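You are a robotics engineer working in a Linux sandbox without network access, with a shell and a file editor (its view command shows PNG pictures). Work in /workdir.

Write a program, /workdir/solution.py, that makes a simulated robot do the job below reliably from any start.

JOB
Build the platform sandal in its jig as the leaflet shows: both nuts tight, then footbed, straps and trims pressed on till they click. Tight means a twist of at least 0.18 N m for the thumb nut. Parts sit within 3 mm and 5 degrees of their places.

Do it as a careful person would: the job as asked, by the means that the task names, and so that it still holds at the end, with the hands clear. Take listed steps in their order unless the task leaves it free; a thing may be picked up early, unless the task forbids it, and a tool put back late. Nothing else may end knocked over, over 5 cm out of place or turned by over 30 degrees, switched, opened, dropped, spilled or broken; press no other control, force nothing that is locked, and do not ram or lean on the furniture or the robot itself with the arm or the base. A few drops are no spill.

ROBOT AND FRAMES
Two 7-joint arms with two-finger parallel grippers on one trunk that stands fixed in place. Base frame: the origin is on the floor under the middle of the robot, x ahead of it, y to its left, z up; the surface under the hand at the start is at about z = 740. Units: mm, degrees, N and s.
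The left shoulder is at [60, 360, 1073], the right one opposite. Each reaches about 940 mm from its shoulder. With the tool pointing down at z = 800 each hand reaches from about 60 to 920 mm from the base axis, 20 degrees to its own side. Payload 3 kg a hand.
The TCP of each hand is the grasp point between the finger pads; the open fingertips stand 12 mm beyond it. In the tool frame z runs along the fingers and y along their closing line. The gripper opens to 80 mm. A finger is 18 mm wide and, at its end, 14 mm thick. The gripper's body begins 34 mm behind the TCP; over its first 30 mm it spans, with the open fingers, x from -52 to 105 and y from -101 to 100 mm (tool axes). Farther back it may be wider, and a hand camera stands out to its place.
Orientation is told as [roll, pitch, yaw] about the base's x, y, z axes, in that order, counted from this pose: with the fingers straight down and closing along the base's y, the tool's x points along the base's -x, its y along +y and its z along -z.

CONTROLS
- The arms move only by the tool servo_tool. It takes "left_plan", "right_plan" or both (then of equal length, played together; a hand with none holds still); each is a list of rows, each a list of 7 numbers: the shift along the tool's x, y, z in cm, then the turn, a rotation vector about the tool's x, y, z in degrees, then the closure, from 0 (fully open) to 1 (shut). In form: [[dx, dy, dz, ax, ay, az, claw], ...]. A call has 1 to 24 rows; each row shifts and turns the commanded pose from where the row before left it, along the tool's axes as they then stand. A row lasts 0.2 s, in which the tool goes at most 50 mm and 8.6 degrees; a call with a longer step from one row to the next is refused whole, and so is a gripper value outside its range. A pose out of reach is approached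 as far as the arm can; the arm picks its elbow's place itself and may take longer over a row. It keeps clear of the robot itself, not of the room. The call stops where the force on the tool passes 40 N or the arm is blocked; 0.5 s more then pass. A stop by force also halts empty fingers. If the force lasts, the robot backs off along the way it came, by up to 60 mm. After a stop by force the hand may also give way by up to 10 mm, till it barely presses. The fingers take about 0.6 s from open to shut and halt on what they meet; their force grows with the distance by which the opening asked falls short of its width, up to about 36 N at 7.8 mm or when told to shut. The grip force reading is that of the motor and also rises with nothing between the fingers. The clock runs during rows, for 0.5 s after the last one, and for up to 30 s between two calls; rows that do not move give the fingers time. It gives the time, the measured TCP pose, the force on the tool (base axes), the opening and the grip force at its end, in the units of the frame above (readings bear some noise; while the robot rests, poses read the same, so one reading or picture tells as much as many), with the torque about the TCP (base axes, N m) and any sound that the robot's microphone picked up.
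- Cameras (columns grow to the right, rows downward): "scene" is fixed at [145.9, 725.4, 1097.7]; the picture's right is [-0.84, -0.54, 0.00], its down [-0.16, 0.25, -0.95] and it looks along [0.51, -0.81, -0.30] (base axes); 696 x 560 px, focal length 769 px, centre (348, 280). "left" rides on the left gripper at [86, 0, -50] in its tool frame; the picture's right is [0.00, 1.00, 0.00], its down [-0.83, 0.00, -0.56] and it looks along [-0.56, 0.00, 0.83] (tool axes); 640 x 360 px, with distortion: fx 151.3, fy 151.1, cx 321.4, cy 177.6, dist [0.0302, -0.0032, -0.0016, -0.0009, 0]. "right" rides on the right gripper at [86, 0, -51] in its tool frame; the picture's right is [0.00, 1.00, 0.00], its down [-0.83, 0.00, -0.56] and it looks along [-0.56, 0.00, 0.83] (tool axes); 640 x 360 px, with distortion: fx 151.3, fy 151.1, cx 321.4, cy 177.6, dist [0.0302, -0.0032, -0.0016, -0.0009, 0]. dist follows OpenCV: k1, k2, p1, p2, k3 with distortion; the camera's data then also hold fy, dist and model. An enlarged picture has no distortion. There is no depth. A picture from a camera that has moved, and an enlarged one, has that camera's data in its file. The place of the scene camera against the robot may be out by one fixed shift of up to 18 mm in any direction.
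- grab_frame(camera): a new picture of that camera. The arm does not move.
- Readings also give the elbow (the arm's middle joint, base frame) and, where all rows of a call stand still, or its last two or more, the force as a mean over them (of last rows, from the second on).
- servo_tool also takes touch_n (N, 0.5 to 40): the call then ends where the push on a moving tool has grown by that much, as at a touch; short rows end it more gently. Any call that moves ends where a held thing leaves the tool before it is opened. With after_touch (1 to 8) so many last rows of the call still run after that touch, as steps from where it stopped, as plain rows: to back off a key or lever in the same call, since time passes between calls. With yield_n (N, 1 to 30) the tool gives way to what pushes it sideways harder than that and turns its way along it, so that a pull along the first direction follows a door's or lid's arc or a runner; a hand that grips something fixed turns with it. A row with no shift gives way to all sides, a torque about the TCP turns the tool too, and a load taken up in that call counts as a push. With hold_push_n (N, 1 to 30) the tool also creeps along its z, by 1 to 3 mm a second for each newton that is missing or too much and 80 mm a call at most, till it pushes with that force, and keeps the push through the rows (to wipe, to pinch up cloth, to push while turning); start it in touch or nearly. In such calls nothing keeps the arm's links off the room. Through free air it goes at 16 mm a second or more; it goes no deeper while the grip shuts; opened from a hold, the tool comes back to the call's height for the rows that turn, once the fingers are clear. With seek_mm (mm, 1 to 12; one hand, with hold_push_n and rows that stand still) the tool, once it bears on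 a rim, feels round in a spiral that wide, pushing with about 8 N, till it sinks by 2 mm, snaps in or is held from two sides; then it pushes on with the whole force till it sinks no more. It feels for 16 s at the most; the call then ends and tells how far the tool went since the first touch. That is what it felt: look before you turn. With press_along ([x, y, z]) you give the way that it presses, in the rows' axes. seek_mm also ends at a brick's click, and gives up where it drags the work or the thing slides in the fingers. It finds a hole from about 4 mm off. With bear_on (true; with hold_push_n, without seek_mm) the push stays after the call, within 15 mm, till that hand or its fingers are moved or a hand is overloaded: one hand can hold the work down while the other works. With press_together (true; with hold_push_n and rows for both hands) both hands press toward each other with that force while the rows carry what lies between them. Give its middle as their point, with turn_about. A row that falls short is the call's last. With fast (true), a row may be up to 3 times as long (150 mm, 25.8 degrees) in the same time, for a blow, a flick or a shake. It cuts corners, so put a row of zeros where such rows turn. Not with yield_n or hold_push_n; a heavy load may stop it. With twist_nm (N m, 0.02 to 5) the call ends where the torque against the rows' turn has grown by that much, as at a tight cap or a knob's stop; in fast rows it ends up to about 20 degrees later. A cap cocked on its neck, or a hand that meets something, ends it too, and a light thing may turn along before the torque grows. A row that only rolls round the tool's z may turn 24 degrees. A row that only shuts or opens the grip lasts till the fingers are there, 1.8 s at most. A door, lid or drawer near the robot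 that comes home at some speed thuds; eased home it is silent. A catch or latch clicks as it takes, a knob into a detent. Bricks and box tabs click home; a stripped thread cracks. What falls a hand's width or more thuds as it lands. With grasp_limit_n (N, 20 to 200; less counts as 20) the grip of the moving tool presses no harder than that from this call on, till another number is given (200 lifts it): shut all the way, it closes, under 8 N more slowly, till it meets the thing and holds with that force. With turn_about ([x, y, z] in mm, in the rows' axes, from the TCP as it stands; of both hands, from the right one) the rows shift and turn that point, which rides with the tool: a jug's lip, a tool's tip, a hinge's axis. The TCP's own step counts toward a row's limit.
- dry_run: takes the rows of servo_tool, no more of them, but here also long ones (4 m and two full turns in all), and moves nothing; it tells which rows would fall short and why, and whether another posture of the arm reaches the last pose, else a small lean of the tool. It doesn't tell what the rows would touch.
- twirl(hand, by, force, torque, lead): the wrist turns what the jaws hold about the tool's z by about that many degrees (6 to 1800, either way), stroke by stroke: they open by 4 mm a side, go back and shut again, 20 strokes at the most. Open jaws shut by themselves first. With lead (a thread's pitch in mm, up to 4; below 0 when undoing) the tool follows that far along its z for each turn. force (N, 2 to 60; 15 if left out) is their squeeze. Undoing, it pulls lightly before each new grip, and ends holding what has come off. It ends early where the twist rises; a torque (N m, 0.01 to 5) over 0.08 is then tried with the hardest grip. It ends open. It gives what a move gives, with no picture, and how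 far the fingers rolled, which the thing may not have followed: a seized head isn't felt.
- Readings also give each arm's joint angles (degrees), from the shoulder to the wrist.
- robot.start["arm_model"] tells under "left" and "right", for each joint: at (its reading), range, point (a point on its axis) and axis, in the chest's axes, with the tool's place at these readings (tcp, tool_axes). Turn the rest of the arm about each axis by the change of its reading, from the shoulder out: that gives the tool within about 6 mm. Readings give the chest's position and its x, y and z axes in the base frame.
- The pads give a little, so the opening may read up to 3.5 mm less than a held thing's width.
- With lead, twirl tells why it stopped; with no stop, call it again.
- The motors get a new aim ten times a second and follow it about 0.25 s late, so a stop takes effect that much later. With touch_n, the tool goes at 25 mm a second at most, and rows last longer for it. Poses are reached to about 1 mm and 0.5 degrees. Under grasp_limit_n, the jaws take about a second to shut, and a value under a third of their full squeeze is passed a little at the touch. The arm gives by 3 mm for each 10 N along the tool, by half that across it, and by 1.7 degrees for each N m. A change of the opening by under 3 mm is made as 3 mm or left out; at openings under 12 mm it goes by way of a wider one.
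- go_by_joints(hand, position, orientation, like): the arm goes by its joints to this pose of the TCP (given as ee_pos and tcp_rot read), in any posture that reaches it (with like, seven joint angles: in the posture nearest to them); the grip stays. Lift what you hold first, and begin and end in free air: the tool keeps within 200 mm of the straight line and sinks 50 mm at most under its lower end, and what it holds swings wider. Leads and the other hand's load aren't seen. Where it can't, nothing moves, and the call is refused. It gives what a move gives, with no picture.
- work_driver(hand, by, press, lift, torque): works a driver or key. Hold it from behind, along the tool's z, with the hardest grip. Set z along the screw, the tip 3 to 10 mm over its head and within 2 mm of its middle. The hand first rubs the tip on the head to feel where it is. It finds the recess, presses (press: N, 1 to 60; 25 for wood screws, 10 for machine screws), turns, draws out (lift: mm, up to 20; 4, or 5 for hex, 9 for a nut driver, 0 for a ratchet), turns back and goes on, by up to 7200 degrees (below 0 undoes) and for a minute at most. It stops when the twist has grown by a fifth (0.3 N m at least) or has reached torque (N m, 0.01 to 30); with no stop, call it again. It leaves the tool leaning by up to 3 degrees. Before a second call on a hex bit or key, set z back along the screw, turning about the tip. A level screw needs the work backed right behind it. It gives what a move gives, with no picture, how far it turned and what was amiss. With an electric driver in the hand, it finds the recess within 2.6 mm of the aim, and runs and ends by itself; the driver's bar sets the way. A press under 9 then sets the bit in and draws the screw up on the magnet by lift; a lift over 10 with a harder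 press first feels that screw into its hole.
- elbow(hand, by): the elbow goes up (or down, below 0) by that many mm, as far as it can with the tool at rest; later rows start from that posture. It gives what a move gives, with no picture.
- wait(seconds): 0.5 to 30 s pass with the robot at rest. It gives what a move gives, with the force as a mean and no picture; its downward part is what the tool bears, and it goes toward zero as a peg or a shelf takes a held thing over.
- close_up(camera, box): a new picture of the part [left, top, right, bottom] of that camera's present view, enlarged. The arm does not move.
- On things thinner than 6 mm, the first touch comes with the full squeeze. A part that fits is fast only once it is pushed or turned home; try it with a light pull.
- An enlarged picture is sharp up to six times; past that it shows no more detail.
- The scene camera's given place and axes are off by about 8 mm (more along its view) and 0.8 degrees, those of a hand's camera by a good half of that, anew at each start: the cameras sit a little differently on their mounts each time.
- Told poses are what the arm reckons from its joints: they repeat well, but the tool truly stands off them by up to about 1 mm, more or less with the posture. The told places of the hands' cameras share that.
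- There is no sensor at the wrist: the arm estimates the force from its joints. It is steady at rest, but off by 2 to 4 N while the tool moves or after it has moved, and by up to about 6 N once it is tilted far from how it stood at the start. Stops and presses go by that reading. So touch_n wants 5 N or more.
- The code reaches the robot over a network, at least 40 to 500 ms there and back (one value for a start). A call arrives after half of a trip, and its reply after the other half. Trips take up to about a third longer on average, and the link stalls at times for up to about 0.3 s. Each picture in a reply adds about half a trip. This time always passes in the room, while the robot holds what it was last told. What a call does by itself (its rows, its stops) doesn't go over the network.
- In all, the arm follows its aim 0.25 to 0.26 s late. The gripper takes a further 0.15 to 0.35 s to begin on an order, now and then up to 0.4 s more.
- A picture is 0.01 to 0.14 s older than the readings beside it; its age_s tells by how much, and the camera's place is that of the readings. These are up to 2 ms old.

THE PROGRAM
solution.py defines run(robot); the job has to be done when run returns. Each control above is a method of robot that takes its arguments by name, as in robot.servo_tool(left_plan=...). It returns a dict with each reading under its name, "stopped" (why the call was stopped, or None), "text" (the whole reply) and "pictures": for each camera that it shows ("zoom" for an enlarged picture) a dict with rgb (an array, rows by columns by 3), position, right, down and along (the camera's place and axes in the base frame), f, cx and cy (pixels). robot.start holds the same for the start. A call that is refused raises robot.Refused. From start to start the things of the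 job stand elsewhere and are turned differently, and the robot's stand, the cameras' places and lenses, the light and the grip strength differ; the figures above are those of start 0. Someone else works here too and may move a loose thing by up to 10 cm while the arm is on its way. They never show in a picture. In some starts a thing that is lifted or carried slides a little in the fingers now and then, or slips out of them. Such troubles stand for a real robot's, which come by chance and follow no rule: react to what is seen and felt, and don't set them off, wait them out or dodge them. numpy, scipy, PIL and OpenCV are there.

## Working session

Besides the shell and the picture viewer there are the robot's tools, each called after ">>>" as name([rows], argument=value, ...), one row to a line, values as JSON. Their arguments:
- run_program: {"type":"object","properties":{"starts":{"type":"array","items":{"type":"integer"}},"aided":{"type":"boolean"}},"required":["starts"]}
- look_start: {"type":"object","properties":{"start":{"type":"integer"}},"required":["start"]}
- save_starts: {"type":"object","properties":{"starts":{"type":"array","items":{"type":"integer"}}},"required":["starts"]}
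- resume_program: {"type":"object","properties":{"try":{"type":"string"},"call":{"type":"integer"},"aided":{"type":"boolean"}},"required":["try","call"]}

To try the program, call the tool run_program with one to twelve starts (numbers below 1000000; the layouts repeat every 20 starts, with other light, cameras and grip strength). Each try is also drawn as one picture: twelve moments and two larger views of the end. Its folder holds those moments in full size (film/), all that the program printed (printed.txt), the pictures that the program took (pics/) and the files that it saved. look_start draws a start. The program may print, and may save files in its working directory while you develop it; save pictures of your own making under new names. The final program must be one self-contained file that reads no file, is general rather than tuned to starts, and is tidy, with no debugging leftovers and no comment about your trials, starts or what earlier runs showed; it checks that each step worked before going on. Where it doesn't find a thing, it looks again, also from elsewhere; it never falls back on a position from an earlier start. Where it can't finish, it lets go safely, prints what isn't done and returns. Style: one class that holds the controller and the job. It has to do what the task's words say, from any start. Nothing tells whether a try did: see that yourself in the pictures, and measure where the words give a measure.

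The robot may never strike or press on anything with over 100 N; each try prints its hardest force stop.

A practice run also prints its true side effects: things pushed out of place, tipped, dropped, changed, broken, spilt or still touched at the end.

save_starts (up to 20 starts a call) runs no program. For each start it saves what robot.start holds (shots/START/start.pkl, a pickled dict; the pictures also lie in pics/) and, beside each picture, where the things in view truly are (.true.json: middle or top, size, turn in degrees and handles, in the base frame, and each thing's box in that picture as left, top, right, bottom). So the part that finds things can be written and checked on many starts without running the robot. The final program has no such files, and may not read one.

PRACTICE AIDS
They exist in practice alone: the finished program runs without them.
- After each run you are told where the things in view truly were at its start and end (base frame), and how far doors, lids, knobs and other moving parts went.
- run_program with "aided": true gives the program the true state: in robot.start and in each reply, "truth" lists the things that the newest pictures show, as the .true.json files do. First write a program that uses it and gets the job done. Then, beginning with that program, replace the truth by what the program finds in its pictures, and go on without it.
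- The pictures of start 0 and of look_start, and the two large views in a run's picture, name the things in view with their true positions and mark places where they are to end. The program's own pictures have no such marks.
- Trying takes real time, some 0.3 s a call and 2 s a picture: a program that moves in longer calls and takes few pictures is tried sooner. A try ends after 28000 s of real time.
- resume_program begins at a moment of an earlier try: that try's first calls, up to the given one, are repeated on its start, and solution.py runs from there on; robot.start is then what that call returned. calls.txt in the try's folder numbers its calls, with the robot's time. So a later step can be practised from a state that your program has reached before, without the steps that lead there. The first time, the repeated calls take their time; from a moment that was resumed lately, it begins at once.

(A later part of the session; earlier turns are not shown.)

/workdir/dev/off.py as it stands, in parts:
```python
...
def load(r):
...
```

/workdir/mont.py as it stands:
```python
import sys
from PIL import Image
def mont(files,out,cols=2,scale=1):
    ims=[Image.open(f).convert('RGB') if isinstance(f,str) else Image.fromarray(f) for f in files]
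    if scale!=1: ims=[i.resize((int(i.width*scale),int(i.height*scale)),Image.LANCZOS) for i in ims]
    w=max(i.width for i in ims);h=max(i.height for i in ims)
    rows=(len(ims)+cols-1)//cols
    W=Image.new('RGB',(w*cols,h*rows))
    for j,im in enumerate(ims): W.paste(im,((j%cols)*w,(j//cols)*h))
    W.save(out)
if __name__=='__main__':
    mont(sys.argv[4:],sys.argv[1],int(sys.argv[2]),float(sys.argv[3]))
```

>>> run_program(starts=[172,173,174,175,176,177,178,179], aided=false)

```text
start 172: the program ran to its end; ended at 1616 s after 883 calls; force stops 0; side effects: none; picture: runs/037_start172/film.png
truly, at the start (base frame, mm): platform layer middle [655.0, 210.0, 756.0], turned 0.0 degrees; platform layer middle [655.0, -260.0, 756.0], turned 0.0 degrees; platform layer middle [655.0, -370.0, 756.0], turned 0.0 degrees; platform layer middle [655.0, 100.0, 756.0], turned 0.0 degrees; platform layer middle [705.0, 333.0, 756.0], turned -3.0 degrees; thumb nut middle [652.0, 11.0, 755.0], turned 30.0 degrees; thumb nut middle [666.0, -162.0, 755.0], turned -94.0 degrees; sandal footbed middle [655.0, -480.0, 758.0], turned 0.0 degrees; toe strap middle [767.0, 25.0, 763.0], turned 110.0 degrees; instep strap middle [737.0, -125.0, 763.0], turned -110.0 degrees; daisy trim middle [690.0, -52.0, 758.0], turned 90.0 degrees; strap button middle [648.0, -105.0, 757.0], turned -76.0 degrees; sandal outsole middle [580.0, -80.0, 789.0], turned -90.0 degrees; napkin middle [641.0, 511.0, 756.0], its own corners [[777.0, 509.0, 741.0], [677.0, 469.0, 742.0], [551.0, 572.0, 741.0], [657.0, 633.0, 741.0]], 31% lying open; sandal project board middle [655.0, -80.0, 748.0], turned -90.0 degrees
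truly, at the end (base frame, mm): platform layer middle [581.0, -79.0, 788.0], turned -90.0 degrees; platform layer middle [582.0, -79.0, 800.0], turned -90.0 degrees; platform layer middle [581.0, -79.0, 764.0], turned -90.0 degrees; platform layer middle [581.0, -79.0, 776.0], turned -90.0 degrees; platform layer middle [581.0, -80.0, 812.0], turned -90.0 degrees; thumb nut middle [581.0, -101.0, 823.0], turned 113.0 degrees; thumb nut middle [581.0, 3.0, 823.0], turned 16.0 degrees; sandal footbed middle [581.0, -79.0, 827.0], turned -90.0 degrees; toe strap middle [581.0, -139.0, 854.0], turned -91.0 degrees; instep strap middle [581.0, -49.0, 867.0], turned 90.0 degrees; daisy trim middle [581.0, -139.0, 886.0], turned 0.0 degrees; strap button middle [581.0, -49.0, 911.0], turned 44.0 degrees; napkin middle [641.0, 511.0, 756.0], its own corners [[777.0, 509.0, 741.0], [677.0, 469.0, 742.0], [551.0, 572.0, 741.0], [657.0, 633.0, 741.0]], 31% lying open; blue t-shirt middle [679.0, -695.0, 776.0], its own corners (two of the hem, then the upper outer ends) [[675.0, -616.0, 745.0], [683.0, -688.0, 745.0], [581.0, -744.0, 745.0], [756.0, -640.0, 745.0]], the middle of its top edge [656.0, -779.0, 749.0], 20% lying open; laundry tub middle [670.0, -692.0, 785.0], turned 0.0 degrees
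Step 2: the yellow layer is not where it was.
The sandal is built.

start 173: the program ran to its end; ended at 1714 s after 827 calls; force stops 0; side effects: none; picture: runs/037_start173/film.png
truly, at the start (base frame, mm): platform layer middle [655.0, 260.0, 756.0], turned 0.0 degrees; platform layer middle [655.0, -210.0, 756.0], turned 0.0 degrees; platform layer middle [655.0, -320.0, 756.0], turned 0.0 degrees; platform layer middle [655.0, 150.0, 756.0], turned 0.0 degrees; platform layer middle [675.0, 387.0, 756.0], turned -171.0 degrees; thumb nut middle [661.0, 69.0, 755.0], turned -66.0 degrees; thumb nut middle [676.0, -139.0, 755.0], turned 109.0 degrees; sandal footbed middle [615.0, -423.0, 758.0], turned 179.0 degrees; toe strap middle [791.0, 23.0, 763.0], turned 6.0 degrees; instep strap middle [755.0, -116.0, 763.0], turned 23.0 degrees; daisy trim middle [690.0, -2.0, 758.0], turned 90.0 degrees; strap button middle [660.0, -68.0, 757.0], turned -179.0 degrees; sandal outsole middle [580.0, -30.0, 789.0], turned -90.0 degrees; sandal project board middle [655.0, -30.0, 748.0], turned -90.0 degrees
truly, at the end (base frame, mm): platform layer middle [580.0, -31.0, 788.0], turned -90.0 degrees; platform layer middle [580.0, -31.0, 776.0], turned -90.0 degrees; platform layer middle [580.0, -30.0, 764.0], turned -90.0 degrees; platform layer middle [579.0, -31.0, 800.0], turned -90.0 degrees; platform layer middle [579.0, -31.0, 812.0], turned -90.0 degrees; thumb nut middle [579.0, 51.0, 823.0], turned 167.0 degrees; thumb nut middle [579.0, -53.0, 823.0], turned -41.0 degrees; sandal footbed middle [579.0, -31.0, 827.0], turned -90.0 degrees; toe strap middle [579.0, -91.0, 854.0], turned -90.0 degrees; instep strap middle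 [579.0, -1.0, 867.0], turned 90.0 degrees; daisy trim middle [579.0, -91.0, 886.0], turned 90.0 degrees; strap button middle [579.0, -1.0, 911.0], turned 101.0 degrees; napkin middle [640.0, 561.0, 756.0], its own corners [[776.0, 560.0, 741.0], [677.0, 520.0, 742.0], [550.0, 622.0, 741.0], [656.0, 683.0, 741.0]], 31% lying open; blue t-shirt middle [680.0, -645.0, 776.0], its own corners (two of the hem, then the upper outer ends) [[675.0, -566.0, 745.0], [683.0, -638.0, 745.0], [581.0, -694.0, 745.0], [756.0, -590.0, 745.0]], the middle of its top edge [657.0, -729.0, 749.0], 20% lying open; laundry tub middle [670.0, -642.0, 785.0], turned 0.0 degrees
Step 1: the blue layer has slid too far in the fingers.
Step 8: the footbed has slipped out of the fingers.
Step 9: the hand met something on its way to the toe strap.
The sandal is built.

start 174: the program ran to its end; ended at 2529 s after 1672 calls; force stops 1, the hardest at 40 N; side effects: sandal sole was pushed out of place; picture: runs/037_start174/film.png
truly, at the start (base frame, mm): platform layer middle [655.0, 210.0, 756.0], turned 0.0 degrees; platform layer middle [655.0, -260.0, 756.0], turned 0.0 degrees; platform layer middle [655.0, -370.0, 756.0], turned 0.0 degrees; platform layer middle [655.0, 100.0, 756.0], turned 0.0 degrees; platform layer middle [655.0, 320.0, 756.0], turned 0.0 degrees; thumb nut middle [667.0, 19.0, 755.0], turned -124.0 degrees; thumb nut middle [690.0, -170.0, 755.0], turned 90.0 degrees; sandal footbed middle [636.0, -484.0, 758.0], turned -175.0 degrees; toe strap middle [763.0, -22.0, 778.0], turned 0.0 degrees; instep strap middle [769.0, -117.0, 763.0], turned -40.0 degrees; daisy trim middle [663.0, -59.0, 758.0], turned -24.0 degrees; strap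 button middle [666.0, -128.0, 757.0], turned 7.0 degrees; sandal outsole middle [580.0, -80.0, 789.0], turned -90.0 degrees; sandal project board middle [655.0, -80.0, 748.0], turned -90.0 degrees; napkin middle [640.0, 511.0, 756.0], its own corners [[776.0, 510.0, 741.0], [677.0, 470.0, 742.0], [550.0, 572.0, 741.0], [656.0, 633.0, 741.0]], 31% lying open
truly, at the end (base frame, mm): platform layer middle [645.0, 213.0, 756.0], turned 1.0 degrees; platform layer middle [655.0, -260.0, 756.0], turned 0.0 degrees; platform layer middle [581.0, -80.0, 756.0], turned -90.0 degrees; platform layer middle [655.0, 100.0, 756.0], turned 0.0 degrees; platform layer middle [655.0, 320.0, 756.0], turned 0.0 degrees; thumb nut middle [667.0, 19.0, 755.0], turned -124.0 degrees; thumb nut middle [690.0, -170.0, 755.0], turned 90.0 degrees; sandal footbed middle [636.0, -484.0, 758.0], turned -175.0 degrees; toe strap middle [763.0, -22.0, 778.0], turned 0.0 degrees; instep strap middle [769.0, -118.0, 763.0], turned -36.0 degrees; daisy trim middle [663.0, -59.0, 758.0], turned -24.0 degrees; strap button middle [666.0, -128.0, 757.0], turned 7.0 degrees; napkin middle [640.0, 511.0, 756.0], its own corners [[776.0, 510.0, 741.0], [677.0, 470.0, 742.0], [550.0, 572.0, 741.0], [656.0, 633.0, 741.0]], 31% lying open; blue t-shirt middle [680.0, -695.0, 776.0], its own corners (two of the hem, then the upper outer ends) [[675.0, -616.0, 745.0], [683.0, -688.0, 745.0], [581.0, -744.0, 745.0], [756.0, -640.0, 745.0]], the middle of its top edge [657.0, -779.0, 749.0], 20% lying open; sandal outsole middle [660.0, -370.0, 789.0], turned 0.0 degrees; laundry tub middle [670.0, -692.0, 785.0], turned 0.0 degrees
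Step 1: the blue layer has slid too far in the fingers.
Step 1: the blue layer does not sit as it should.
Step 1: the blue layer would not go onto its seat.
Step 1: the blue layer has slid too far in the fingers.
Step 1: the blue layer would not go onto its seat.
Step 1: the blue layer has slid too far in the fingers.
Step 1: the blue layer has slid too far in the fingers.
Not fitted: blue layer, yellow layer, blue layer, yellow layer, blue layer, nut, nut, footbed, toe strap, instep strap, daisy, button.

start 175: the program ran to its end; ended at 1223 s after 614 calls; force stops 1, the hardest at 40 N; side effects: none; picture: runs/037_start175/film.png
truly, at the start (base frame, mm): platform layer middle [705.0, 210.0, 756.0], turned 0.0 degrees; platform layer middle [705.0, -260.0, 756.0], turned 0.0 degrees; platform layer middle [705.0, -370.0, 756.0], turned 0.0 degrees; platform layer middle [705.0, 100.0, 756.0], turned 0.0 degrees; platform layer middle [705.0, 320.0, 756.0], turned 0.0 degrees; thumb nut middle [713.0, -6.0, 755.0], turned 137.0 degrees; thumb nut middle [746.0, -152.0, 755.0], turned 41.0 degrees; sandal footbed middle [705.0, -480.0, 758.0], turned 0.0 degrees; toe strap middle [828.0, 16.0, 763.0], turned -90.0 degrees; instep strap middle [817.0, -109.0, 763.0], turned 79.0 degrees; daisy trim middle [743.0, -70.0, 758.0], turned -109.0 degrees; strap button middle [868.0, -317.0, 747.0], turned -60.0 degrees; sandal outsole middle [630.0, -80.0, 789.0], turned -90.0 degrees; napkin middle [690.0, 511.0, 756.0], its own corners [[826.0, 510.0, 741.0], [727.0, 470.0, 742.0], [600.0, 572.0, 741.0], [706.0, 633.0, 741.0]], 31% lying open; sandal project board middle [705.0, -80.0, 748.0], turned -90.0 degrees
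truly, at the end (base frame, mm): platform layer middle [631.0, -81.0, 788.0], turned -90.0 degrees; platform layer middle [631.0, -80.0, 776.0], turned -90.0 degrees; platform layer middle [631.0, -80.0, 764.0], turned -90.0 degrees; platform layer middle [631.0, -80.0, 800.0], turned -90.0 degrees; platform layer middle [631.0, -80.0, 812.0], turned -91.0 degrees; thumb nut middle [631.0, 2.0, 823.0], turned 73.0 degrees; thumb nut middle [630.0, -102.0, 823.0], turned -169.0 degrees; sandal footbed middle [630.0, -80.0, 827.0], turned -91.0 degrees; toe strap middle [629.0, -140.0, 854.0], turned -91.0 degrees; instep strap middle [631.0, -50.0, 867.0], turned 89.0 degrees; daisy trim middle [629.0, -140.0, 886.0], turned 134.0 degrees; strap button middle [631.0, -50.0, 911.0], turned 58.0 degrees; napkin middle [690.0, 511.0, 756.0], its own corners [[826.0, 510.0, 741.0], [727.0, 470.0, 742.0], [600.0, 572.0, 741.0], [706.0, 633.0, 741.0]], 31% lying open; blue t-shirt middle [730.0, -695.0, 776.0], its own corners (two of the hem, then the upper outer ends) [[725.0, -616.0, 745.0], [733.0, -688.0, 745.0], [631.0, -744.0, 745.0], [806.0, -640.0, 745.0]], the middle of its top edge [707.0, -779.0, 749.0], 20% lying open; laundry tub middle [720.0, -692.0, 785.0], turned 0.0 degrees
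Step 12: no hand can take the button where it lies.
The sandal is built.

start 176: the program ran to its end; ended at 1532 s after 680 calls; force stops 0; side effects: none; picture: runs/037_start176/film.png
truly, at the start (base frame, mm): platform layer middle [655.0, 260.0, 756.0], turned 0.0 degrees; platform layer middle [655.0, -210.0, 756.0], turned 0.0 degrees; platform layer middle [655.0, -320.0, 756.0], turned 0.0 degrees; platform layer middle [655.0, 150.0, 756.0], turned 0.0 degrees; platform layer middle [655.0, 370.0, 756.0], turned 0.0 degrees; thumb nut middle [690.0, 60.0, 755.0], turned 90.0 degrees; thumb nut middle [699.0, -129.0, 755.0], turned 161.0 degrees; sandal footbed middle [655.0, -430.0, 758.0], turned 0.0 degrees; toe strap middle [777.0, 48.0, 763.0], turned -161.0 degrees; instep strap middle [763.0, -88.0, 791.0], turned 0.0 degrees; daisy trim middle [679.0, 8.0, 758.0], turned 178.0 degrees; strap button middle [694.0, -84.0, 757.0], turned -84.0 degrees; sandal outsole middle [580.0, -30.0, 789.0], turned -90.0 degrees; sandal project board middle [655.0, -30.0, 748.0], turned -90.0 degrees; sandal leaflet middle [925.0, -30.0, 873.0], turned -90.0 degrees
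truly, at the end (base frame, mm): platform layer middle [581.0, -30.0, 788.0], turned -90.0 degrees; platform layer middle [580.0, -29.0, 776.0], turned -91.0 degrees; platform layer middle [581.0, -29.0, 764.0], turned -91.0 degrees; platform layer middle [581.0, -30.0, 800.0], turned -90.0 degrees; platform layer middle [581.0, -28.0, 812.0], turned -90.0 degrees; thumb nut middle [580.0, -51.0, 823.0], turned 65.0 degrees; thumb nut middle [581.0, 53.0, 823.0], turned 67.0 degrees; sandal footbed middle [580.0, -29.0, 827.0], turned -90.0 degrees; toe strap middle [580.0, -89.0, 854.0], turned -90.0 degrees; instep strap middle [581.0, 1.0, 867.0], turned 90.0 degrees; daisy trim middle [580.0, -89.0, 886.0], turned -180.0 degrees; strap button middle [581.0, 1.0, 911.0], turned -162.0 degrees; napkin middle [640.0, 561.0, 756.0], its own corners [[776.0, 560.0, 741.0], [677.0, 520.0, 742.0], [550.0, 622.0, 741.0], [656.0, 683.0, 741.0]], 31% lying open; blue t-shirt middle [680.0, -645.0, 776.0], its own corners (two of the hem, then the upper outer ends) [[675.0, -566.0, 745.0], [683.0, -638.0, 745.0], [581.0, -694.0, 745.0], [756.0, -590.0, 745.0]], the middle of its top edge [657.0, -729.0, 749.0], 20% lying open; laundry tub middle [670.0, -642.0, 785.0], turned 0.0 degrees
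Step 1: the blue layer is not where it was.
Step 1: the blue layer has slipped out of the fingers.
The sandal is built.

start 177: the program ran to its end; ended at 1389 s after 678 calls; force stops 0; side effects: none; picture: runs/037_start177/film.png
truly, at the start (base frame, mm): platform layer middle [755.0, 210.0, 756.0], turned 0.0 degrees; platform layer middle [755.0, -260.0, 756.0], turned 0.0 degrees; platform layer middle [755.0, -370.0, 756.0], turned 0.0 degrees; platform layer middle [755.0, 100.0, 756.0], turned 0.0 degrees; platform layer middle [696.0, 341.0, 756.0], turned 177.0 degrees; thumb nut middle [754.0, 27.0, 755.0], turned 51.0 degrees; thumb nut middle [771.0, -187.0, 755.0], turned -175.0 degrees; sandal footbed middle [755.0, -480.0, 758.0], turned 0.0 degrees; toe strap middle [847.0, -38.0, 763.0], turned 134.0 degrees; instep strap middle [834.0, -135.0, 763.0], turned 150.0 degrees; daisy trim middle [774.0, -42.0, 758.0], turned -100.0 degrees; strap button middle [777.0, -137.0, 757.0], turned -179.0 degrees; sandal outsole middle [680.0, -80.0, 789.0], turned -90.0 degrees; sandal project board middle [755.0, -80.0, 748.0], turned -90.0 degrees; napkin middle [740.0, 511.0, 756.0], its own corners [[876.0, 510.0, 741.0], [777.0, 470.0, 742.0], [650.0, 572.0, 741.0], [756.0, 633.0, 741.0]], 31% lying open
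truly, at the end (base frame, mm): platform layer middle [681.0, -81.0, 764.0], turned -90.0 degrees; platform layer middle [680.0, -80.0, 776.0], turned -91.0 degrees; platform layer middle [680.0, -80.0, 788.0], turned -91.0 degrees; platform layer middle [680.0, -81.0, 800.0], turned -90.0 degrees; platform layer middle [680.0, -81.0, 812.0], turned -90.0 degrees; thumb nut middle [681.0, 2.0, 823.0], turned 117.0 degrees; thumb nut middle [680.0, -102.0, 823.0], turned 22.0 degrees; sandal footbed middle [680.0, -80.0, 827.0], turned -90.0 degrees; toe strap middle [680.0, -140.0, 854.0], turned -91.0 degrees; instep strap middle [680.0, -50.0, 867.0], turned 90.0 degrees; daisy trim middle [680.0, -140.0, 886.0], turned 134.0 degrees; strap button middle [680.0, -50.0, 911.0], turned 16.0 degrees; napkin middle [740.0, 511.0, 756.0], its own corners [[876.0, 510.0, 741.0], [777.0, 470.0, 742.0], [650.0, 572.0, 741.0], [756.0, 633.0, 741.0]], 31% lying open; blue t-shirt middle [780.0, -695.0, 776.0], its own corners (two of the hem, then the upper outer ends) [[775.0, -616.0, 745.0], [783.0, -688.0, 745.0], [681.0, -744.0, 745.0], [856.0, -640.0, 745.0]], the middle of its top edge [757.0, -779.0, 749.0], 20% lying open; laundry tub middle [770.0, -692.0, 785.0], turned 0.0 degrees
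Step 1: the blue layer has slid too far in the fingers.
The sandal is built.

start 178: the program ran to its end; ended at 1288 s after 647 calls; force stops 0; side effects: none; picture: runs/037_start178/film.png
truly, at the start (base frame, mm): platform layer middle [705.0, 110.0, 756.0], turned 0.0 degrees; platform layer middle [705.0, -360.0, 756.0], turned 0.0 degrees; platform layer middle [705.0, -470.0, 756.0], turned 0.0 degrees; platform layer middle [705.0, 0.0, 756.0], turned 0.0 degrees; platform layer middle [705.0, 220.0, 756.0], turned 0.0 degrees; thumb nut middle [740.0, -90.0, 755.0], turned 90.0 degrees; thumb nut middle [740.0, -270.0, 755.0], turned 90.0 degrees; sandal footbed middle [705.0, -580.0, 758.0], turned 0.0 degrees; toe strap middle [801.0, -112.0, 763.0], turned 51.0 degrees; instep strap middle [801.0, -182.0, 763.0], turned -4.0 degrees; daisy trim middle [721.0, -141.0, 758.0], turned 67.0 degrees; strap button middle [740.0, -208.0, 757.0], turned 90.0 degrees; sandal outsole middle [630.0, -180.0, 789.0], turned -90.0 degrees; napkin middle [690.0, 411.0, 756.0], its own corners [[826.0, 410.0, 741.0], [727.0, 370.0, 742.0], [600.0, 472.0, 741.0], [706.0, 533.0, 741.0]], 31% lying open; sandal project board middle [705.0, -180.0, 748.0], turned -90.0 degrees
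truly, at the end (base frame, mm): platform layer middle [630.0, -180.0, 764.0], turned -91.0 degrees; platform layer middle [631.0, -179.0, 776.0], turned -90.0 degrees; platform layer middle [631.0, -179.0, 788.0], turned -90.0 degrees; platform layer middle [631.0, -180.0, 800.0], turned -90.0 degrees; platform layer middle [630.0, -179.0, 812.0], turned -91.0 degrees; thumb nut middle [631.0, -98.0, 823.0], turned -30.0 degrees; thumb nut middle [630.0, -202.0, 823.0], turned -47.0 degrees; sandal footbed middle [630.0, -180.0, 827.0], turned -91.0 degrees; toe strap middle [630.0, -240.0, 854.0], turned -91.0 degrees; instep strap middle [631.0, -150.0, 867.0], turned 89.0 degrees; daisy trim middle [630.0, -240.0, 886.0], turned -45.0 degrees; strap button middle [631.0, -150.0, 911.0], turned 1.0 degrees; napkin middle [690.0, 411.0, 756.0], its own corners [[826.0, 410.0, 741.0], [727.0, 370.0, 742.0], [600.0, 472.0, 741.0], [706.0, 533.0, 741.0]], 31% lying open; blue t-shirt middle [730.0, -795.0, 776.0], its own corners (two of the hem, then the upper outer ends) [[725.0, -716.0, 745.0], [733.0, -788.0, 745.0], [631.0, -844.0, 745.0], [806.0, -740.0, 745.0]], the middle of its top edge [707.0, -879.0, 749.0], 20% lying open; laundry tub middle [720.0, -792.0, 785.0], turned 0.0 degrees
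Step 1: the blue layer is not where it was.
The sandal is built.

start 179: the program ran to its end; ended at 1218 s after 553 calls; force stops 0; side effects: none; picture: runs/037_start179/film.png
truly, at the start (base frame, mm): platform layer middle [655.0, 160.0, 756.0], turned 0.0 degrees; platform layer middle [655.0, -310.0, 756.0], turned 0.0 degrees; platform layer middle [655.0, -420.0, 756.0], turned 0.0 degrees; platform layer middle [655.0, 50.0, 756.0], turned 0.0 degrees; platform layer middle [655.0, 270.0, 756.0], turned 0.0 degrees; thumb nut middle [690.0, -40.0, 755.0], turned 90.0 degrees; thumb nut middle [690.0, -220.0, 755.0], turned 90.0 degrees; sandal footbed middle [622.0, -557.0, 758.0], turned 1.0 degrees; toe strap middle [770.0, -28.0, 763.0], turned 96.0 degrees; instep strap middle [755.0, -90.0, 763.0], turned -59.0 degrees; daisy trim middle [690.0, -102.0, 758.0], turned 90.0 degrees; strap button middle [651.0, -172.0, 757.0], turned 12.0 degrees; sandal outsole middle [580.0, -130.0, 789.0], turned -90.0 degrees; napkin middle [641.0, 461.0, 756.0], its own corners [[777.0, 459.0, 741.0], [677.0, 419.0, 742.0], [551.0, 522.0, 741.0], [657.0, 583.0, 741.0]], 31% lying open; sandal project board middle [655.0, -130.0, 748.0], turned -90.0 degrees
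truly, at the end (base frame, mm): platform layer middle [580.0, -130.0, 788.0], turned -91.0 degrees; platform layer middle [581.0, -131.0, 776.0], turned -90.0 degrees; platform layer middle [580.0, -130.0, 764.0], turned -90.0 degrees; platform layer middle [580.0, -131.0, 800.0], turned -91.0 degrees; platform layer middle [580.0, -131.0, 812.0], turned -91.0 degrees; thumb nut middle [581.0, -48.0, 823.0], turned -46.0 degrees; thumb nut middle [580.0, -152.0, 823.0], turned -50.0 degrees; sandal footbed middle [580.0, -130.0, 827.0], turned -91.0 degrees; toe strap middle [579.0, -190.0, 854.0], turned -90.0 degrees; instep strap middle [580.0, -100.0, 867.0], turned 89.0 degrees; daisy trim middle [579.0, -190.0, 886.0], turned 0.0 degrees; strap button middle [580.0, -100.0, 911.0], turned 117.0 degrees; napkin middle [641.0, 461.0, 756.0], its own corners [[777.0, 459.0, 741.0], [677.0, 419.0, 742.0], [551.0, 522.0, 741.0], [657.0, 583.0, 741.0]], 31% lying open; blue t-shirt middle [679.0, -745.0, 776.0], its own corners (two of the hem, then the upper outer ends) [[675.0, -666.0, 745.0], [683.0, -738.0, 745.0], [581.0, -794.0, 745.0], [756.0, -690.0, 745.0]], the middle of its top edge [656.0, -829.0, 749.0], 20% lying open; laundry tub middle [670.0, -742.0, 785.0], turned 0.0 degrees
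The sandal is built.
```

View /workdir/runs/037_start174/film.png

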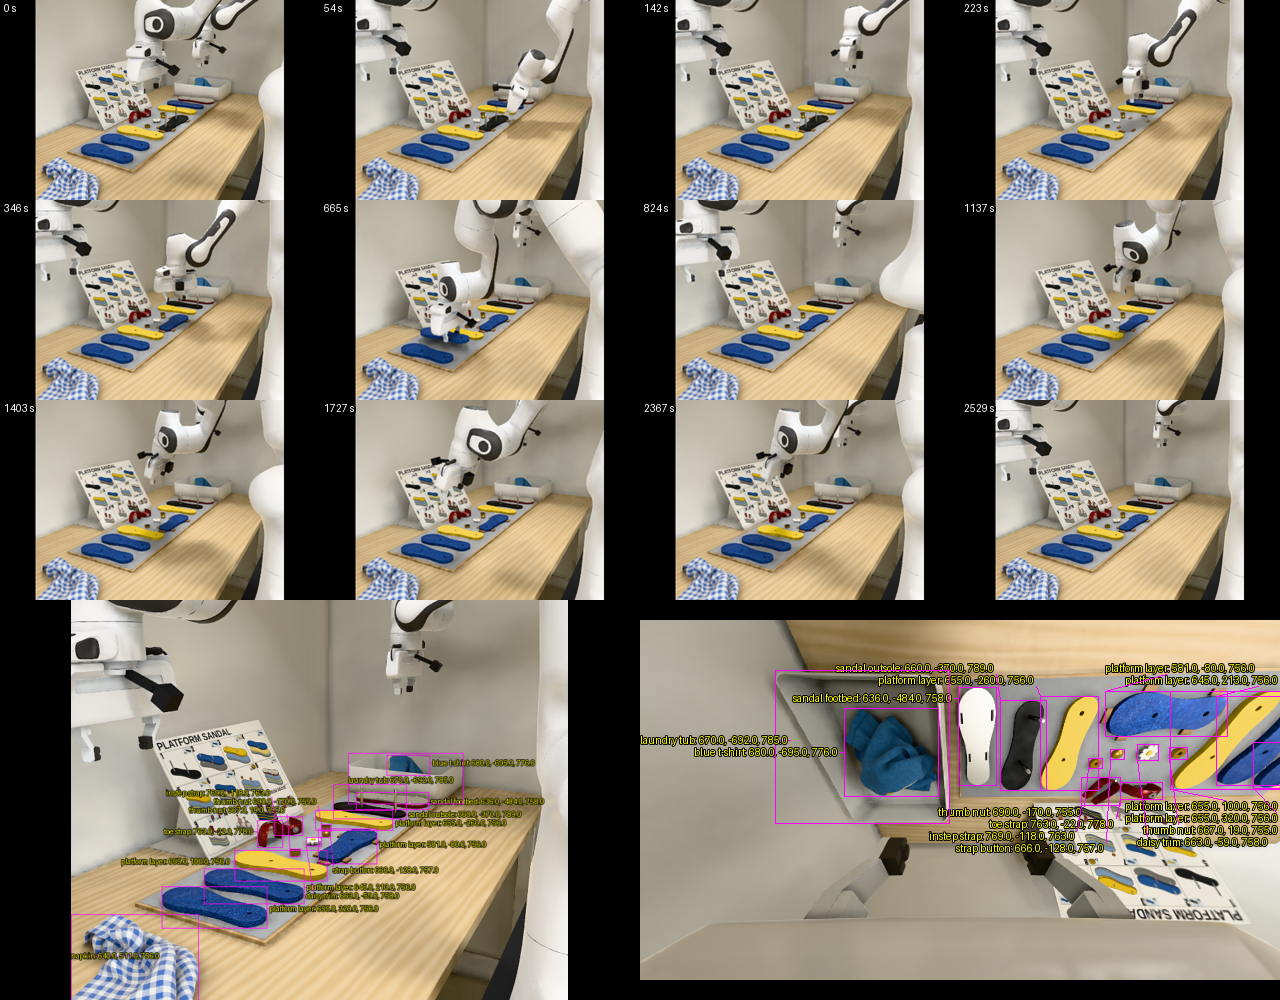

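```bash
cd /workdir; ls runs/037_start174/pics | wc -l; ls runs/037_start174/pics | head -8; ls runs/037_start174/film; awk '{print $1,$2,$4}' runs/037_start174/calls.txt | awk 'NR>60 && NR<420' | awk '{printf "%s:%s:%s ", $1, $2, substr($3,1,2)} END {print ""}' | cut -c1-6000; cat dev/off.py
```

```text
894
000_left.json
000_left.png
000_right.json
000_right.png
000_scene.json
000_scene.png
007_zoom.json
007_zoom.png
00_0s.png
01_54s.png
02_142s.png
03_223s.png
04_346s.png
05_665s.png
06_824s.png
07_1137s.png
08_1403s.png
09_1727s.png
10_2367s.png
11_2529s.png
61:81.9:se 62:83.5:wa 63:83.5:cl 64:86.4:se 65:86.5:dr 66:91.9:se 67:92.7:se 68:94.3:wa 69:94.4:cl 70:94.5:dr 71:96.0:se 72:97.6:wa 73:97.7:cl 74:97.8:dr 75:99.3:se 76:100.9:wa 77:100.9:cl 78:111.6:se 79:113.2:wa 80:113.2:cl 81:114.8:wa 82:114.9:cl 83:116.5:wa 84:116.6:cl 85:118.3:wa 86:118.4:cl 87:120.0:se 88:121.5:wa 89:121.6:cl 90:127.1:se 91:128.0:se 92:128.1:dr 93:133.5:se 94:134.2:se 95:135.8:wa 96:135.8:cl 97:135.9:dr 98:137.5:se 99:139.1:wa 100:139.1:cl 101:139.2:dr 102:140.6:se 103:142.1:wa 104:142.2:cl 105:151.5:se 106:153.0:wa 107:153.1:cl 108:154.7:wa 109:154.8:cl 110:156.4:wa 111:156.5:cl 112:158.1:wa 113:158.2:cl 114:159.9:se 115:161.5:wa 116:161.5:cl 117:161.9:dr 118:164.1:se 119:165.6:wa 120:165.7:cl 121:166.9:se 122:168.5:wa 123:168.5:cl 124:171.1:se 125:173.5:se 126:174.6:se 127:176.2:wa 128:176.2:cl 129:180.0:se 130:181.5:wa 131:181.6:cl 132:182.8:se 133:184.3:se 134:189.6:se 135:192.2:se 136:193.0:se 137:194.6:wa 138:194.6:cl 139:195.6:se 140:196.9:se 141:200.3:se 142:202.5:se 143:203.6:se 144:205.0:se 145:205.9:se 146:206.0:dr 147:208.0:se 148:209.6:wa 149:209.6:cl 150:211.2:wa 151:211.3:cl 152:212.9:wa 153:212.9:cl 154:214.5:wa 155:214.6:cl 156:216.2:wa 157:216.2:cl 158:217.8:wa 159:217.9:cl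 160:219.5:wa 161:219.6:cl 162:221.2:wa 163:221.2:cl 164:222.8:wa 165:222.9:cl 166:224.5:wa 167:224.6:cl 168:226.2:wa 169:226.2:cl 170:227.8:wa 171:228.0:cl 172:229.6:wa 173:229.7:cl 174:234.9:se 175:234.9:dr 176:240.3:se 177:241.3:se 178:242.8:wa 179:242.9:cl 180:243.0:dr 181:244.5:se 182:246.1:wa 183:246.2:cl 184:246.3:dr 185:247.8:se 186:249.4:wa 187:249.4:cl 188:261.3:se 189:262.9:wa 190:262.9:cl 191:264.6:wa 192:264.6:cl 193:266.3:wa 194:266.3:cl 195:268.0:wa 196:268.1:cl 197:270.6:se 198:272.2:wa 199:272.2:cl 200:278.0:se 201:278.9:se 202:279.0:dr 203:284.4:se 204:285.5:se 205:287.1:wa 206:287.1:cl 207:287.2:dr 208:288.8:se 209:290.3:wa 210:290.4:cl 211:290.5:dr 212:292.1:se 213:293.6:wa 214:293.7:cl 215:304.0:se 216:305.6:wa 217:305.6:cl 218:307.3:wa 219:307.4:cl 220:309.0:wa 221:309.0:cl 222:310.7:wa 223:310.7:cl 224:311.2:dr 225:312.6:se 226:314.1:wa 227:314.2:cl 228:315.3:se 229:316.9:wa 230:316.9:cl 231:319.4:se 232:321.1:se 233:322.3:se 234:323.8:wa 235:323.9:cl 236:327.6:se 237:329.1:wa 238:329.2:cl 239:330.4:se 240:331.9:se 241:336.7:se 242:337.9:se 243:339.4:se 244:339.4:dr 245:340.2:se 246:341.7:wa 247:341.8:cl 248:341.9:dr 249:343.9:se 250:345.5:wa 251:345.6:cl 252:347.1:se 253:348.3:se 254:349.8:se 255:350.6:se 256:350.6:dr 257:351.8:se 258:353.4:wa 259:353.4:cl 260:355.0:wa 261:355.2:cl 262:356.8:wa 263:356.8:cl 264:358.4:wa 265:358.5:cl 266:360.1:wa 267:360.2:cl 268:361.8:wa 269:361.8:cl 270:363.4:wa 271:363.5:cl 272:365.1:wa 273:365.1:cl 274:366.8:wa 275:366.8:cl 276:368.4:wa 277:368.5:cl 278:370.1:wa 279:370.1:cl 280:371.7:wa 281:371.8:cl 282:373.4:wa 283:373.4:cl 284:377.7:se 285:377.8:dr 286:383.1:se 287:384.2:se 288:385.8:wa 289:385.8:cl 290:385.9:dr 291:387.5:se 292:389.0:wa 293:389.1:cl 294:389.2:dr 295:391.0:se 296:392.5:wa 297:392.6:cl 298:402.7:se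 299:404.3:wa 300:404.3:cl 301:406.0:wa 302:406.0:cl 303:407.7:wa 304:407.7:cl 305:409.4:wa 306:409.4:cl 307:411.2:se 308:412.7:wa 309:412.8:cl 310:418.2:se 311:419.2:se 312:419.3:dr 313:424.8:se 314:425.5:se 315:427.1:wa 316:427.1:cl 317:427.2:dr 318:428.8:se 319:430.3:wa 320:430.4:cl 321:430.5:dr 322:432.1:se 323:433.6:wa 324:433.7:cl 325:443.1:se 326:444.7:wa 327:444.8:cl 328:446.4:wa 329:446.5:cl 330:448.1:wa 331:448.2:cl 332:449.8:wa 333:449.9:cl 334:450.2:dr 335:451.5:se 336:453.1:wa 337:453.1:cl 338:453.3:dr 339:454.8:se 340:456.4:wa 341:456.4:cl 342:463.0:se 343:463.9:se 344:464.1:dr 345:469.5:se 346:470.4:se 347:472.0:wa 348:472.1:cl 349:472.1:dr 350:473.7:se 351:475.3:wa 352:475.3:cl 353:475.4:dr 354:477.0:se 355:478.6:wa 356:478.6:cl 357:489.4:se 358:491.0:wa 359:491.0:cl 360:492.7:wa 361:492.7:cl 362:494.4:wa 363:494.4:cl 364:496.1:wa 365:496.1:cl 366:498.6:se 367:500.1:wa 368:500.2:cl 369:506.4:se 370:507.4:se 371:507.4:dr 372:512.8:se 373:513.8:se 374:515.3:wa 375:515.4:cl 376:515.5:dr 377:517.0:se 378:518.6:wa 379:518.6:cl 380:518.8:dr 381:520.1:se 382:521.7:wa 383:521.7:cl 384:530.8:se 385:532.3:wa 386:532.4:cl 387:534.0:wa 388:534.1:cl 389:535.8:wa 390:535.8:cl 391:537.5:wa 392:537.5:cl 393:539.3:se 394:540.8:wa 395:540.9:cl 396:546.4:se 397:547.4:se 398:547.4:dr 399:552.8:se 400:553.8:se 401:555.3:wa 402:555.4:cl 403:555.5:dr 404:556.8:se 405:558.4:wa 406:558.4:cl 407:564.9:se 408:565.9:se 409:565.9:dr 410:571.3:se 411:572.0:se 412:573.7:wa 413:573.7:cl 414:573.8:dr 415:575.4:se 416:577.0:wa 417:577.0:cl 418:577.1:dr 419:578.7:se 
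import sys,pickle,glob,time,numpy as np,cv2
sys.path.append('/workdir')
from mont import mont
exec(''.join(open(f).read() for f in sorted(glob.glob('/workdir/src/[a-z]_*.py'))).replace('def run(','def run_('))
np.set_printoptions(precision=1,suppress=True,linewidth=190)
def rundir(r):
    return r if '/' in str(r) else sorted(glob.glob(f'/workdir/runs/*{r}'))[-1]
def load(r):
    log=pickle.load(open(rundir(r)+'/log.pkl','rb'))
    V=[]
    for e in log:
        if 'view' in e:
            d=e['view'];V.append(SimpleNamespace(hand=d['hand'],tool=d['tool'],f=d['f'],centre=d['centre'],rgb=cv2.imdecode(d['png'],-1),free=cv2.imdecode(d['free'],-1),blurs={},tag=e['tag'],n=e['n'],truth=e['truth'],gap=e['gap'],lens=e['lens']))
    for view in V:
        colours = np.log(view.rgb[::4, ::4][view.free[::4, ::4] > 0] + 12.0)
        colours = colours[colours.sum(axis=1) > np.percentile(colours.sum(axis=1), 30)]
        tint = np.ptp(colours, axis=1)
        view.grey = np.median(colours[tint <= np.percentile(tint, 25)], axis=0)
    return log,V
def builder(log,n=None):
    b=SandalBuilder.__new__(SandalBuilder)
    snaps=[e for e in log if 'snapshot' in e and (n is None or e['n']<=n)] or [e for e in log if 'snapshot' in e][:1]
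    b.__dict__.update(pickle.loads(snaps[-1]['snapshot']));b.shapes=kit_shapes();b.grips={kind: (strap_grips if kind in STRAPS else flat_grips)(kind, model) for kind, model in b.shapes.items()}
    return b
def overlay(b,v,kind,pose,k=1,im=None,col=(0,255,0)):
    if im is None: im=cv2.resize(v.rgb,None,fx=k,fy=k,interpolation=cv2.INTER_CUBIC)
    _,px,_=b.shown_edges(v,b.shapes[kind] if isinstance(kind,str) else kind,pose)
    for p in px: cv2.circle(im,tuple(np.round(((p+.5)*k-.5)*4).astype(int)),2*k,col,-1,shift=2)
    return im
def zoom(b,v,kind,pose,pts=None,size=(426,400),fill=0.8,dots=True):
    b.lens[v.hand]=v.lens
    px=b.project(v,b.cloud(kind,pose) if pts is None else placed(pose,pts));c=(px.min(0)+px.max(0))/2;K=fill*min(size/np.ptp(px,axis=0))
    M=np.array([[K,0,size[0]/2-K*c[0]],[0,K,size[1]/2-K*c[1]]])
    im=cv2.warpAffine(v.rgb,M,size,flags=cv2.INTER_CUBIC)
    im=np.clip(im*(200/np.percentile(im,95)),0,255).astype(np.uint8)
    _,p,_=b.shown_edges(v,b.shapes[kind],pose)
    for q in p@M[:,:2].T+M[:,2] if dots else (): cv2.circle(im,tuple(np.round(q).astype(int)),1,(0,255,0),-1)
    return im
def sheet(ims,cols=3,name='/tmp/m.png'):
    ims=list(ims)+[ims[0]*0]*(-len(ims)%cols)
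    cv2.imwrite(name,np.vstack([np.hstack(ims[i:i+cols]) for i in range(0,len(ims),cols)])[...,::-1])
def bestfits(log,V,kind):
    vs={v.n:v for v in V};seen={}
    for e in log:
        if e.get('fit')==kind and len(e['views'])==1 and e['q']>=seen.get(e['views'][0],e)['q']: seen[e['views'][0]]=e
    return [(vs[n],e) for n,e in seen.items()]
```

```bash
cd /workdir; python - <<'EOF'
import cv2,numpy as np,glob,json
d='runs/037_start174/pics/'
fs=sorted(glob.glob(d+'*_zoom.png'),key=lambda f:int(f.split('/')[-1].split('_')[0]))
sel=[f for f in fs if 118<=int(f.split('/')[-1].split('_')[0])<=149]
print([f.split('/')[-1] for f in sel])
ims=[]
for f in sel:
    im=cv2.imread(f); im=cv2.resize(im,(640,360)); j=json.load(open(f.replace('.png','.json')))
    cv2.putText(im,f.split('/')[-1],(5,20),0,0.7,(0,0,255),2); ims.append(im); print(f,np.round(j['position'],1),np.round(j['along'],3))
ims+= [ims[0]*0]*(-len(ims)%2)
cv2.imwrite('/tmp/m.png',np.vstack([np.hstack(ims[i:i+2]) for i in range(0,len(ims),2)]))
EOF
sed -n 124,146p runs/037_start174/calls.txt; cat runs/037_start174/printed.txt | head -20
```

```text
['119_zoom.png', '124_zoom.png', '128_zoom.png', '130_zoom.png', '132_zoom.png', '134_zoom.png', '138_zoom.png', '142_zoom.png', '146_zoom.png']
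runs/037_start174/pics/119_zoom.png [ 662.6 -180.3 1068.2] [-0.236  0.142 -0.961]
runs/037_start174/pics/124_zoom.png [ 565.3 -288.2 1046.7] [-0.563  0.02  -0.826]
runs/037_start174/pics/128_zoom.png [ 663.3 -180.9 1068.2] [-0.236  0.142 -0.961]
runs/037_start174/pics/130_zoom.png [ 663.4 -181.  1068.3] [-0.236  0.142 -0.961]
runs/037_start174/pics/132_zoom.png [ 663.4 -181.  1068.3] [-0.236  0.142 -0.961]
runs/037_start174/pics/134_zoom.png [ 663.4 -181.  1068.3] [-0.236  0.142 -0.961]
runs/037_start174/pics/138_zoom.png [ 653.9 -375.  1072.3] [-0.211  0.008 -0.977]
runs/037_start174/pics/142_zoom.png [ 718.6 -370.3  913.1] [-0.561 -0.003 -0.828]
runs/037_start174/pics/146_zoom.png [ 718.6 -370.2  857.8] [-0.562 -0.003 -0.827]
124 171.1 s servo_tool
125 173.5 s servo_tool
126 174.6 s servo_tool
127 176.2 s wait
128 176.2 s close_up
129 180.0 s servo_tool
130 181.5 s wait
131 181.6 s close_up
132 182.8 s servo_tool
133 184.3 s servo_tool
134 189.6 s servo_tool
135 192.2 s servo_tool
136 193.0 s servo_tool
137 194.6 s wait
138 194.6 s close_up
139 195.6 s servo_tool
140 196.9 s servo_tool
141 200.3 s servo_tool
142 202.5 s servo_tool
143 203.6 s servo_tool
144 205.0 s servo_tool
145 205.9 s servo_tool
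146 206.0 s dry_run
Step 1: the blue layer has slid too far in the fingers.
Step 1: the blue layer does not sit as it should.
Step 1: the blue layer would not go onto its seat.
Step 1: the blue layer has slid too far in the fingers.
Step 1: the blue layer would not go onto its seat.
Step 1: the blue layer has slid too far in the fingers.
Step 1: the blue layer has slid too far in the fingers.
Not fitted: blue layer, yellow layer, blue layer, yellow layer, blue layer, nut, nut, footbed, toe strap, instep strap, daisy, button.
```

View /tmp/m.png

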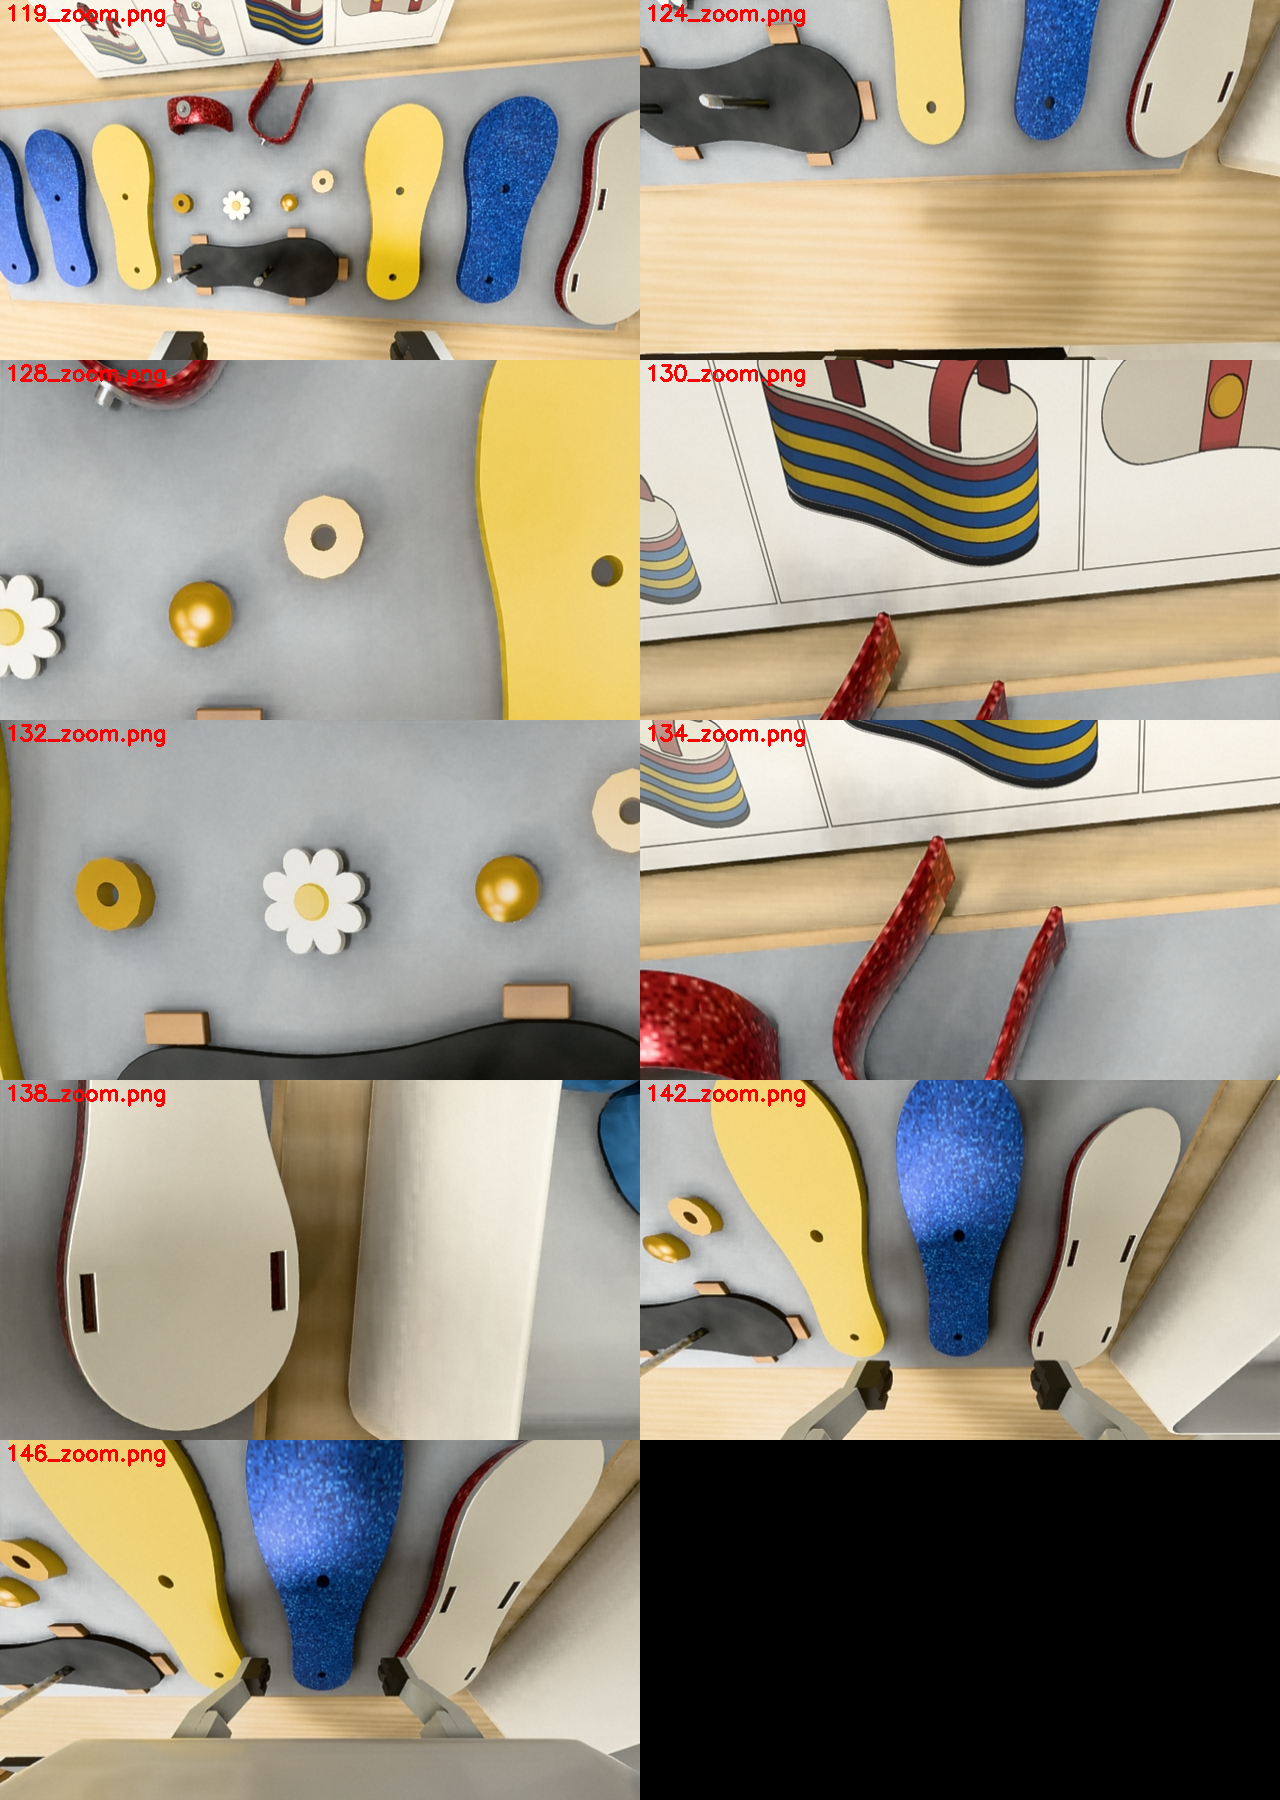

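```bash
cd /workdir; python - <<'EOF'
import cv2,numpy as np,glob,json
d='runs/037_start174/pics/'
fs=sorted(glob.glob(d+'*_zoom.png'),key=lambda f:int(f.split('/')[-1].split('_')[0]))
sel=[f for f in fs if 147<=int(f.split('/')[-1].split('_')[0])][:4]
ims=[]
for f in sel:
    im=cv2.imread(f); im=cv2.resize(im,(640,360)); j=json.load(open(f.replace('.png','.json')))
    cv2.putText(im,f.split('/')[-1],(5,20),0,0.7,(0,0,255),2); ims.append(im); print(f,np.round(j['position'],1),np.round(j['along'],3))
ims+= [ims[0]*0]*(-len(ims)%2)
cv2.imwrite('/tmp/m.png',np.vstack([np.hstack(ims[i:i+2]) for i in range(0,len(ims),2)]))
EOF
cat dev/build.sh; cat dev/full.py; ls dev
```

```text
runs/037_start174/pics/151_zoom.png [ 719.  -369.5  842.3] [-0.56  -0.003 -0.828]
runs/037_start174/pics/155_zoom.png [ 580.1 -146.7  907.8] [ 0.001  0.572 -0.82 ]
runs/037_start174/pics/163_zoom.png [ 580.4 -145.4  907.2] [-0.004  0.569 -0.822]
runs/037_start174/pics/175_zoom.png [652.2 -83.2 930.9] [-0.56  -0.001 -0.828]
#!/bin/bash
# build.sh [experiment.py]  -> solution.py with the dev wrapper
cd /workdir
cat src/a_shapes.py src/[b-z]_*.py dev/wrap.py $1 > solution.py && python -m py_compile solution.py && wc -l solution.py

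def run(robot):
    b = Dev(robot)
    try:
        b.build()
    finally:
        b.dump()
__pycache__
all20.sh
base0.py
bias.py
build.sh
cal1.pkl
cal1.py
dev_034.py
devbuild_029.py
drageval.py
drops.py
env.py
exp1.py
fake.py
final.sh
final_030.py
final_034.py
final_036.py
fitstrap.py
full.py
hb.py
hops.py
off.py
outline_pts.npy
posture.py
res.py
settleeval.py
shp.py
shp2.py
shp3.py
shp4.py
sil.py
soles.py
src_034
strapeval.py
strapmc.py
sub.py
t1.py
t2.py
t3.py
t4.py
tip.py
tr.py
vt.py
why.py
wrap.py
```

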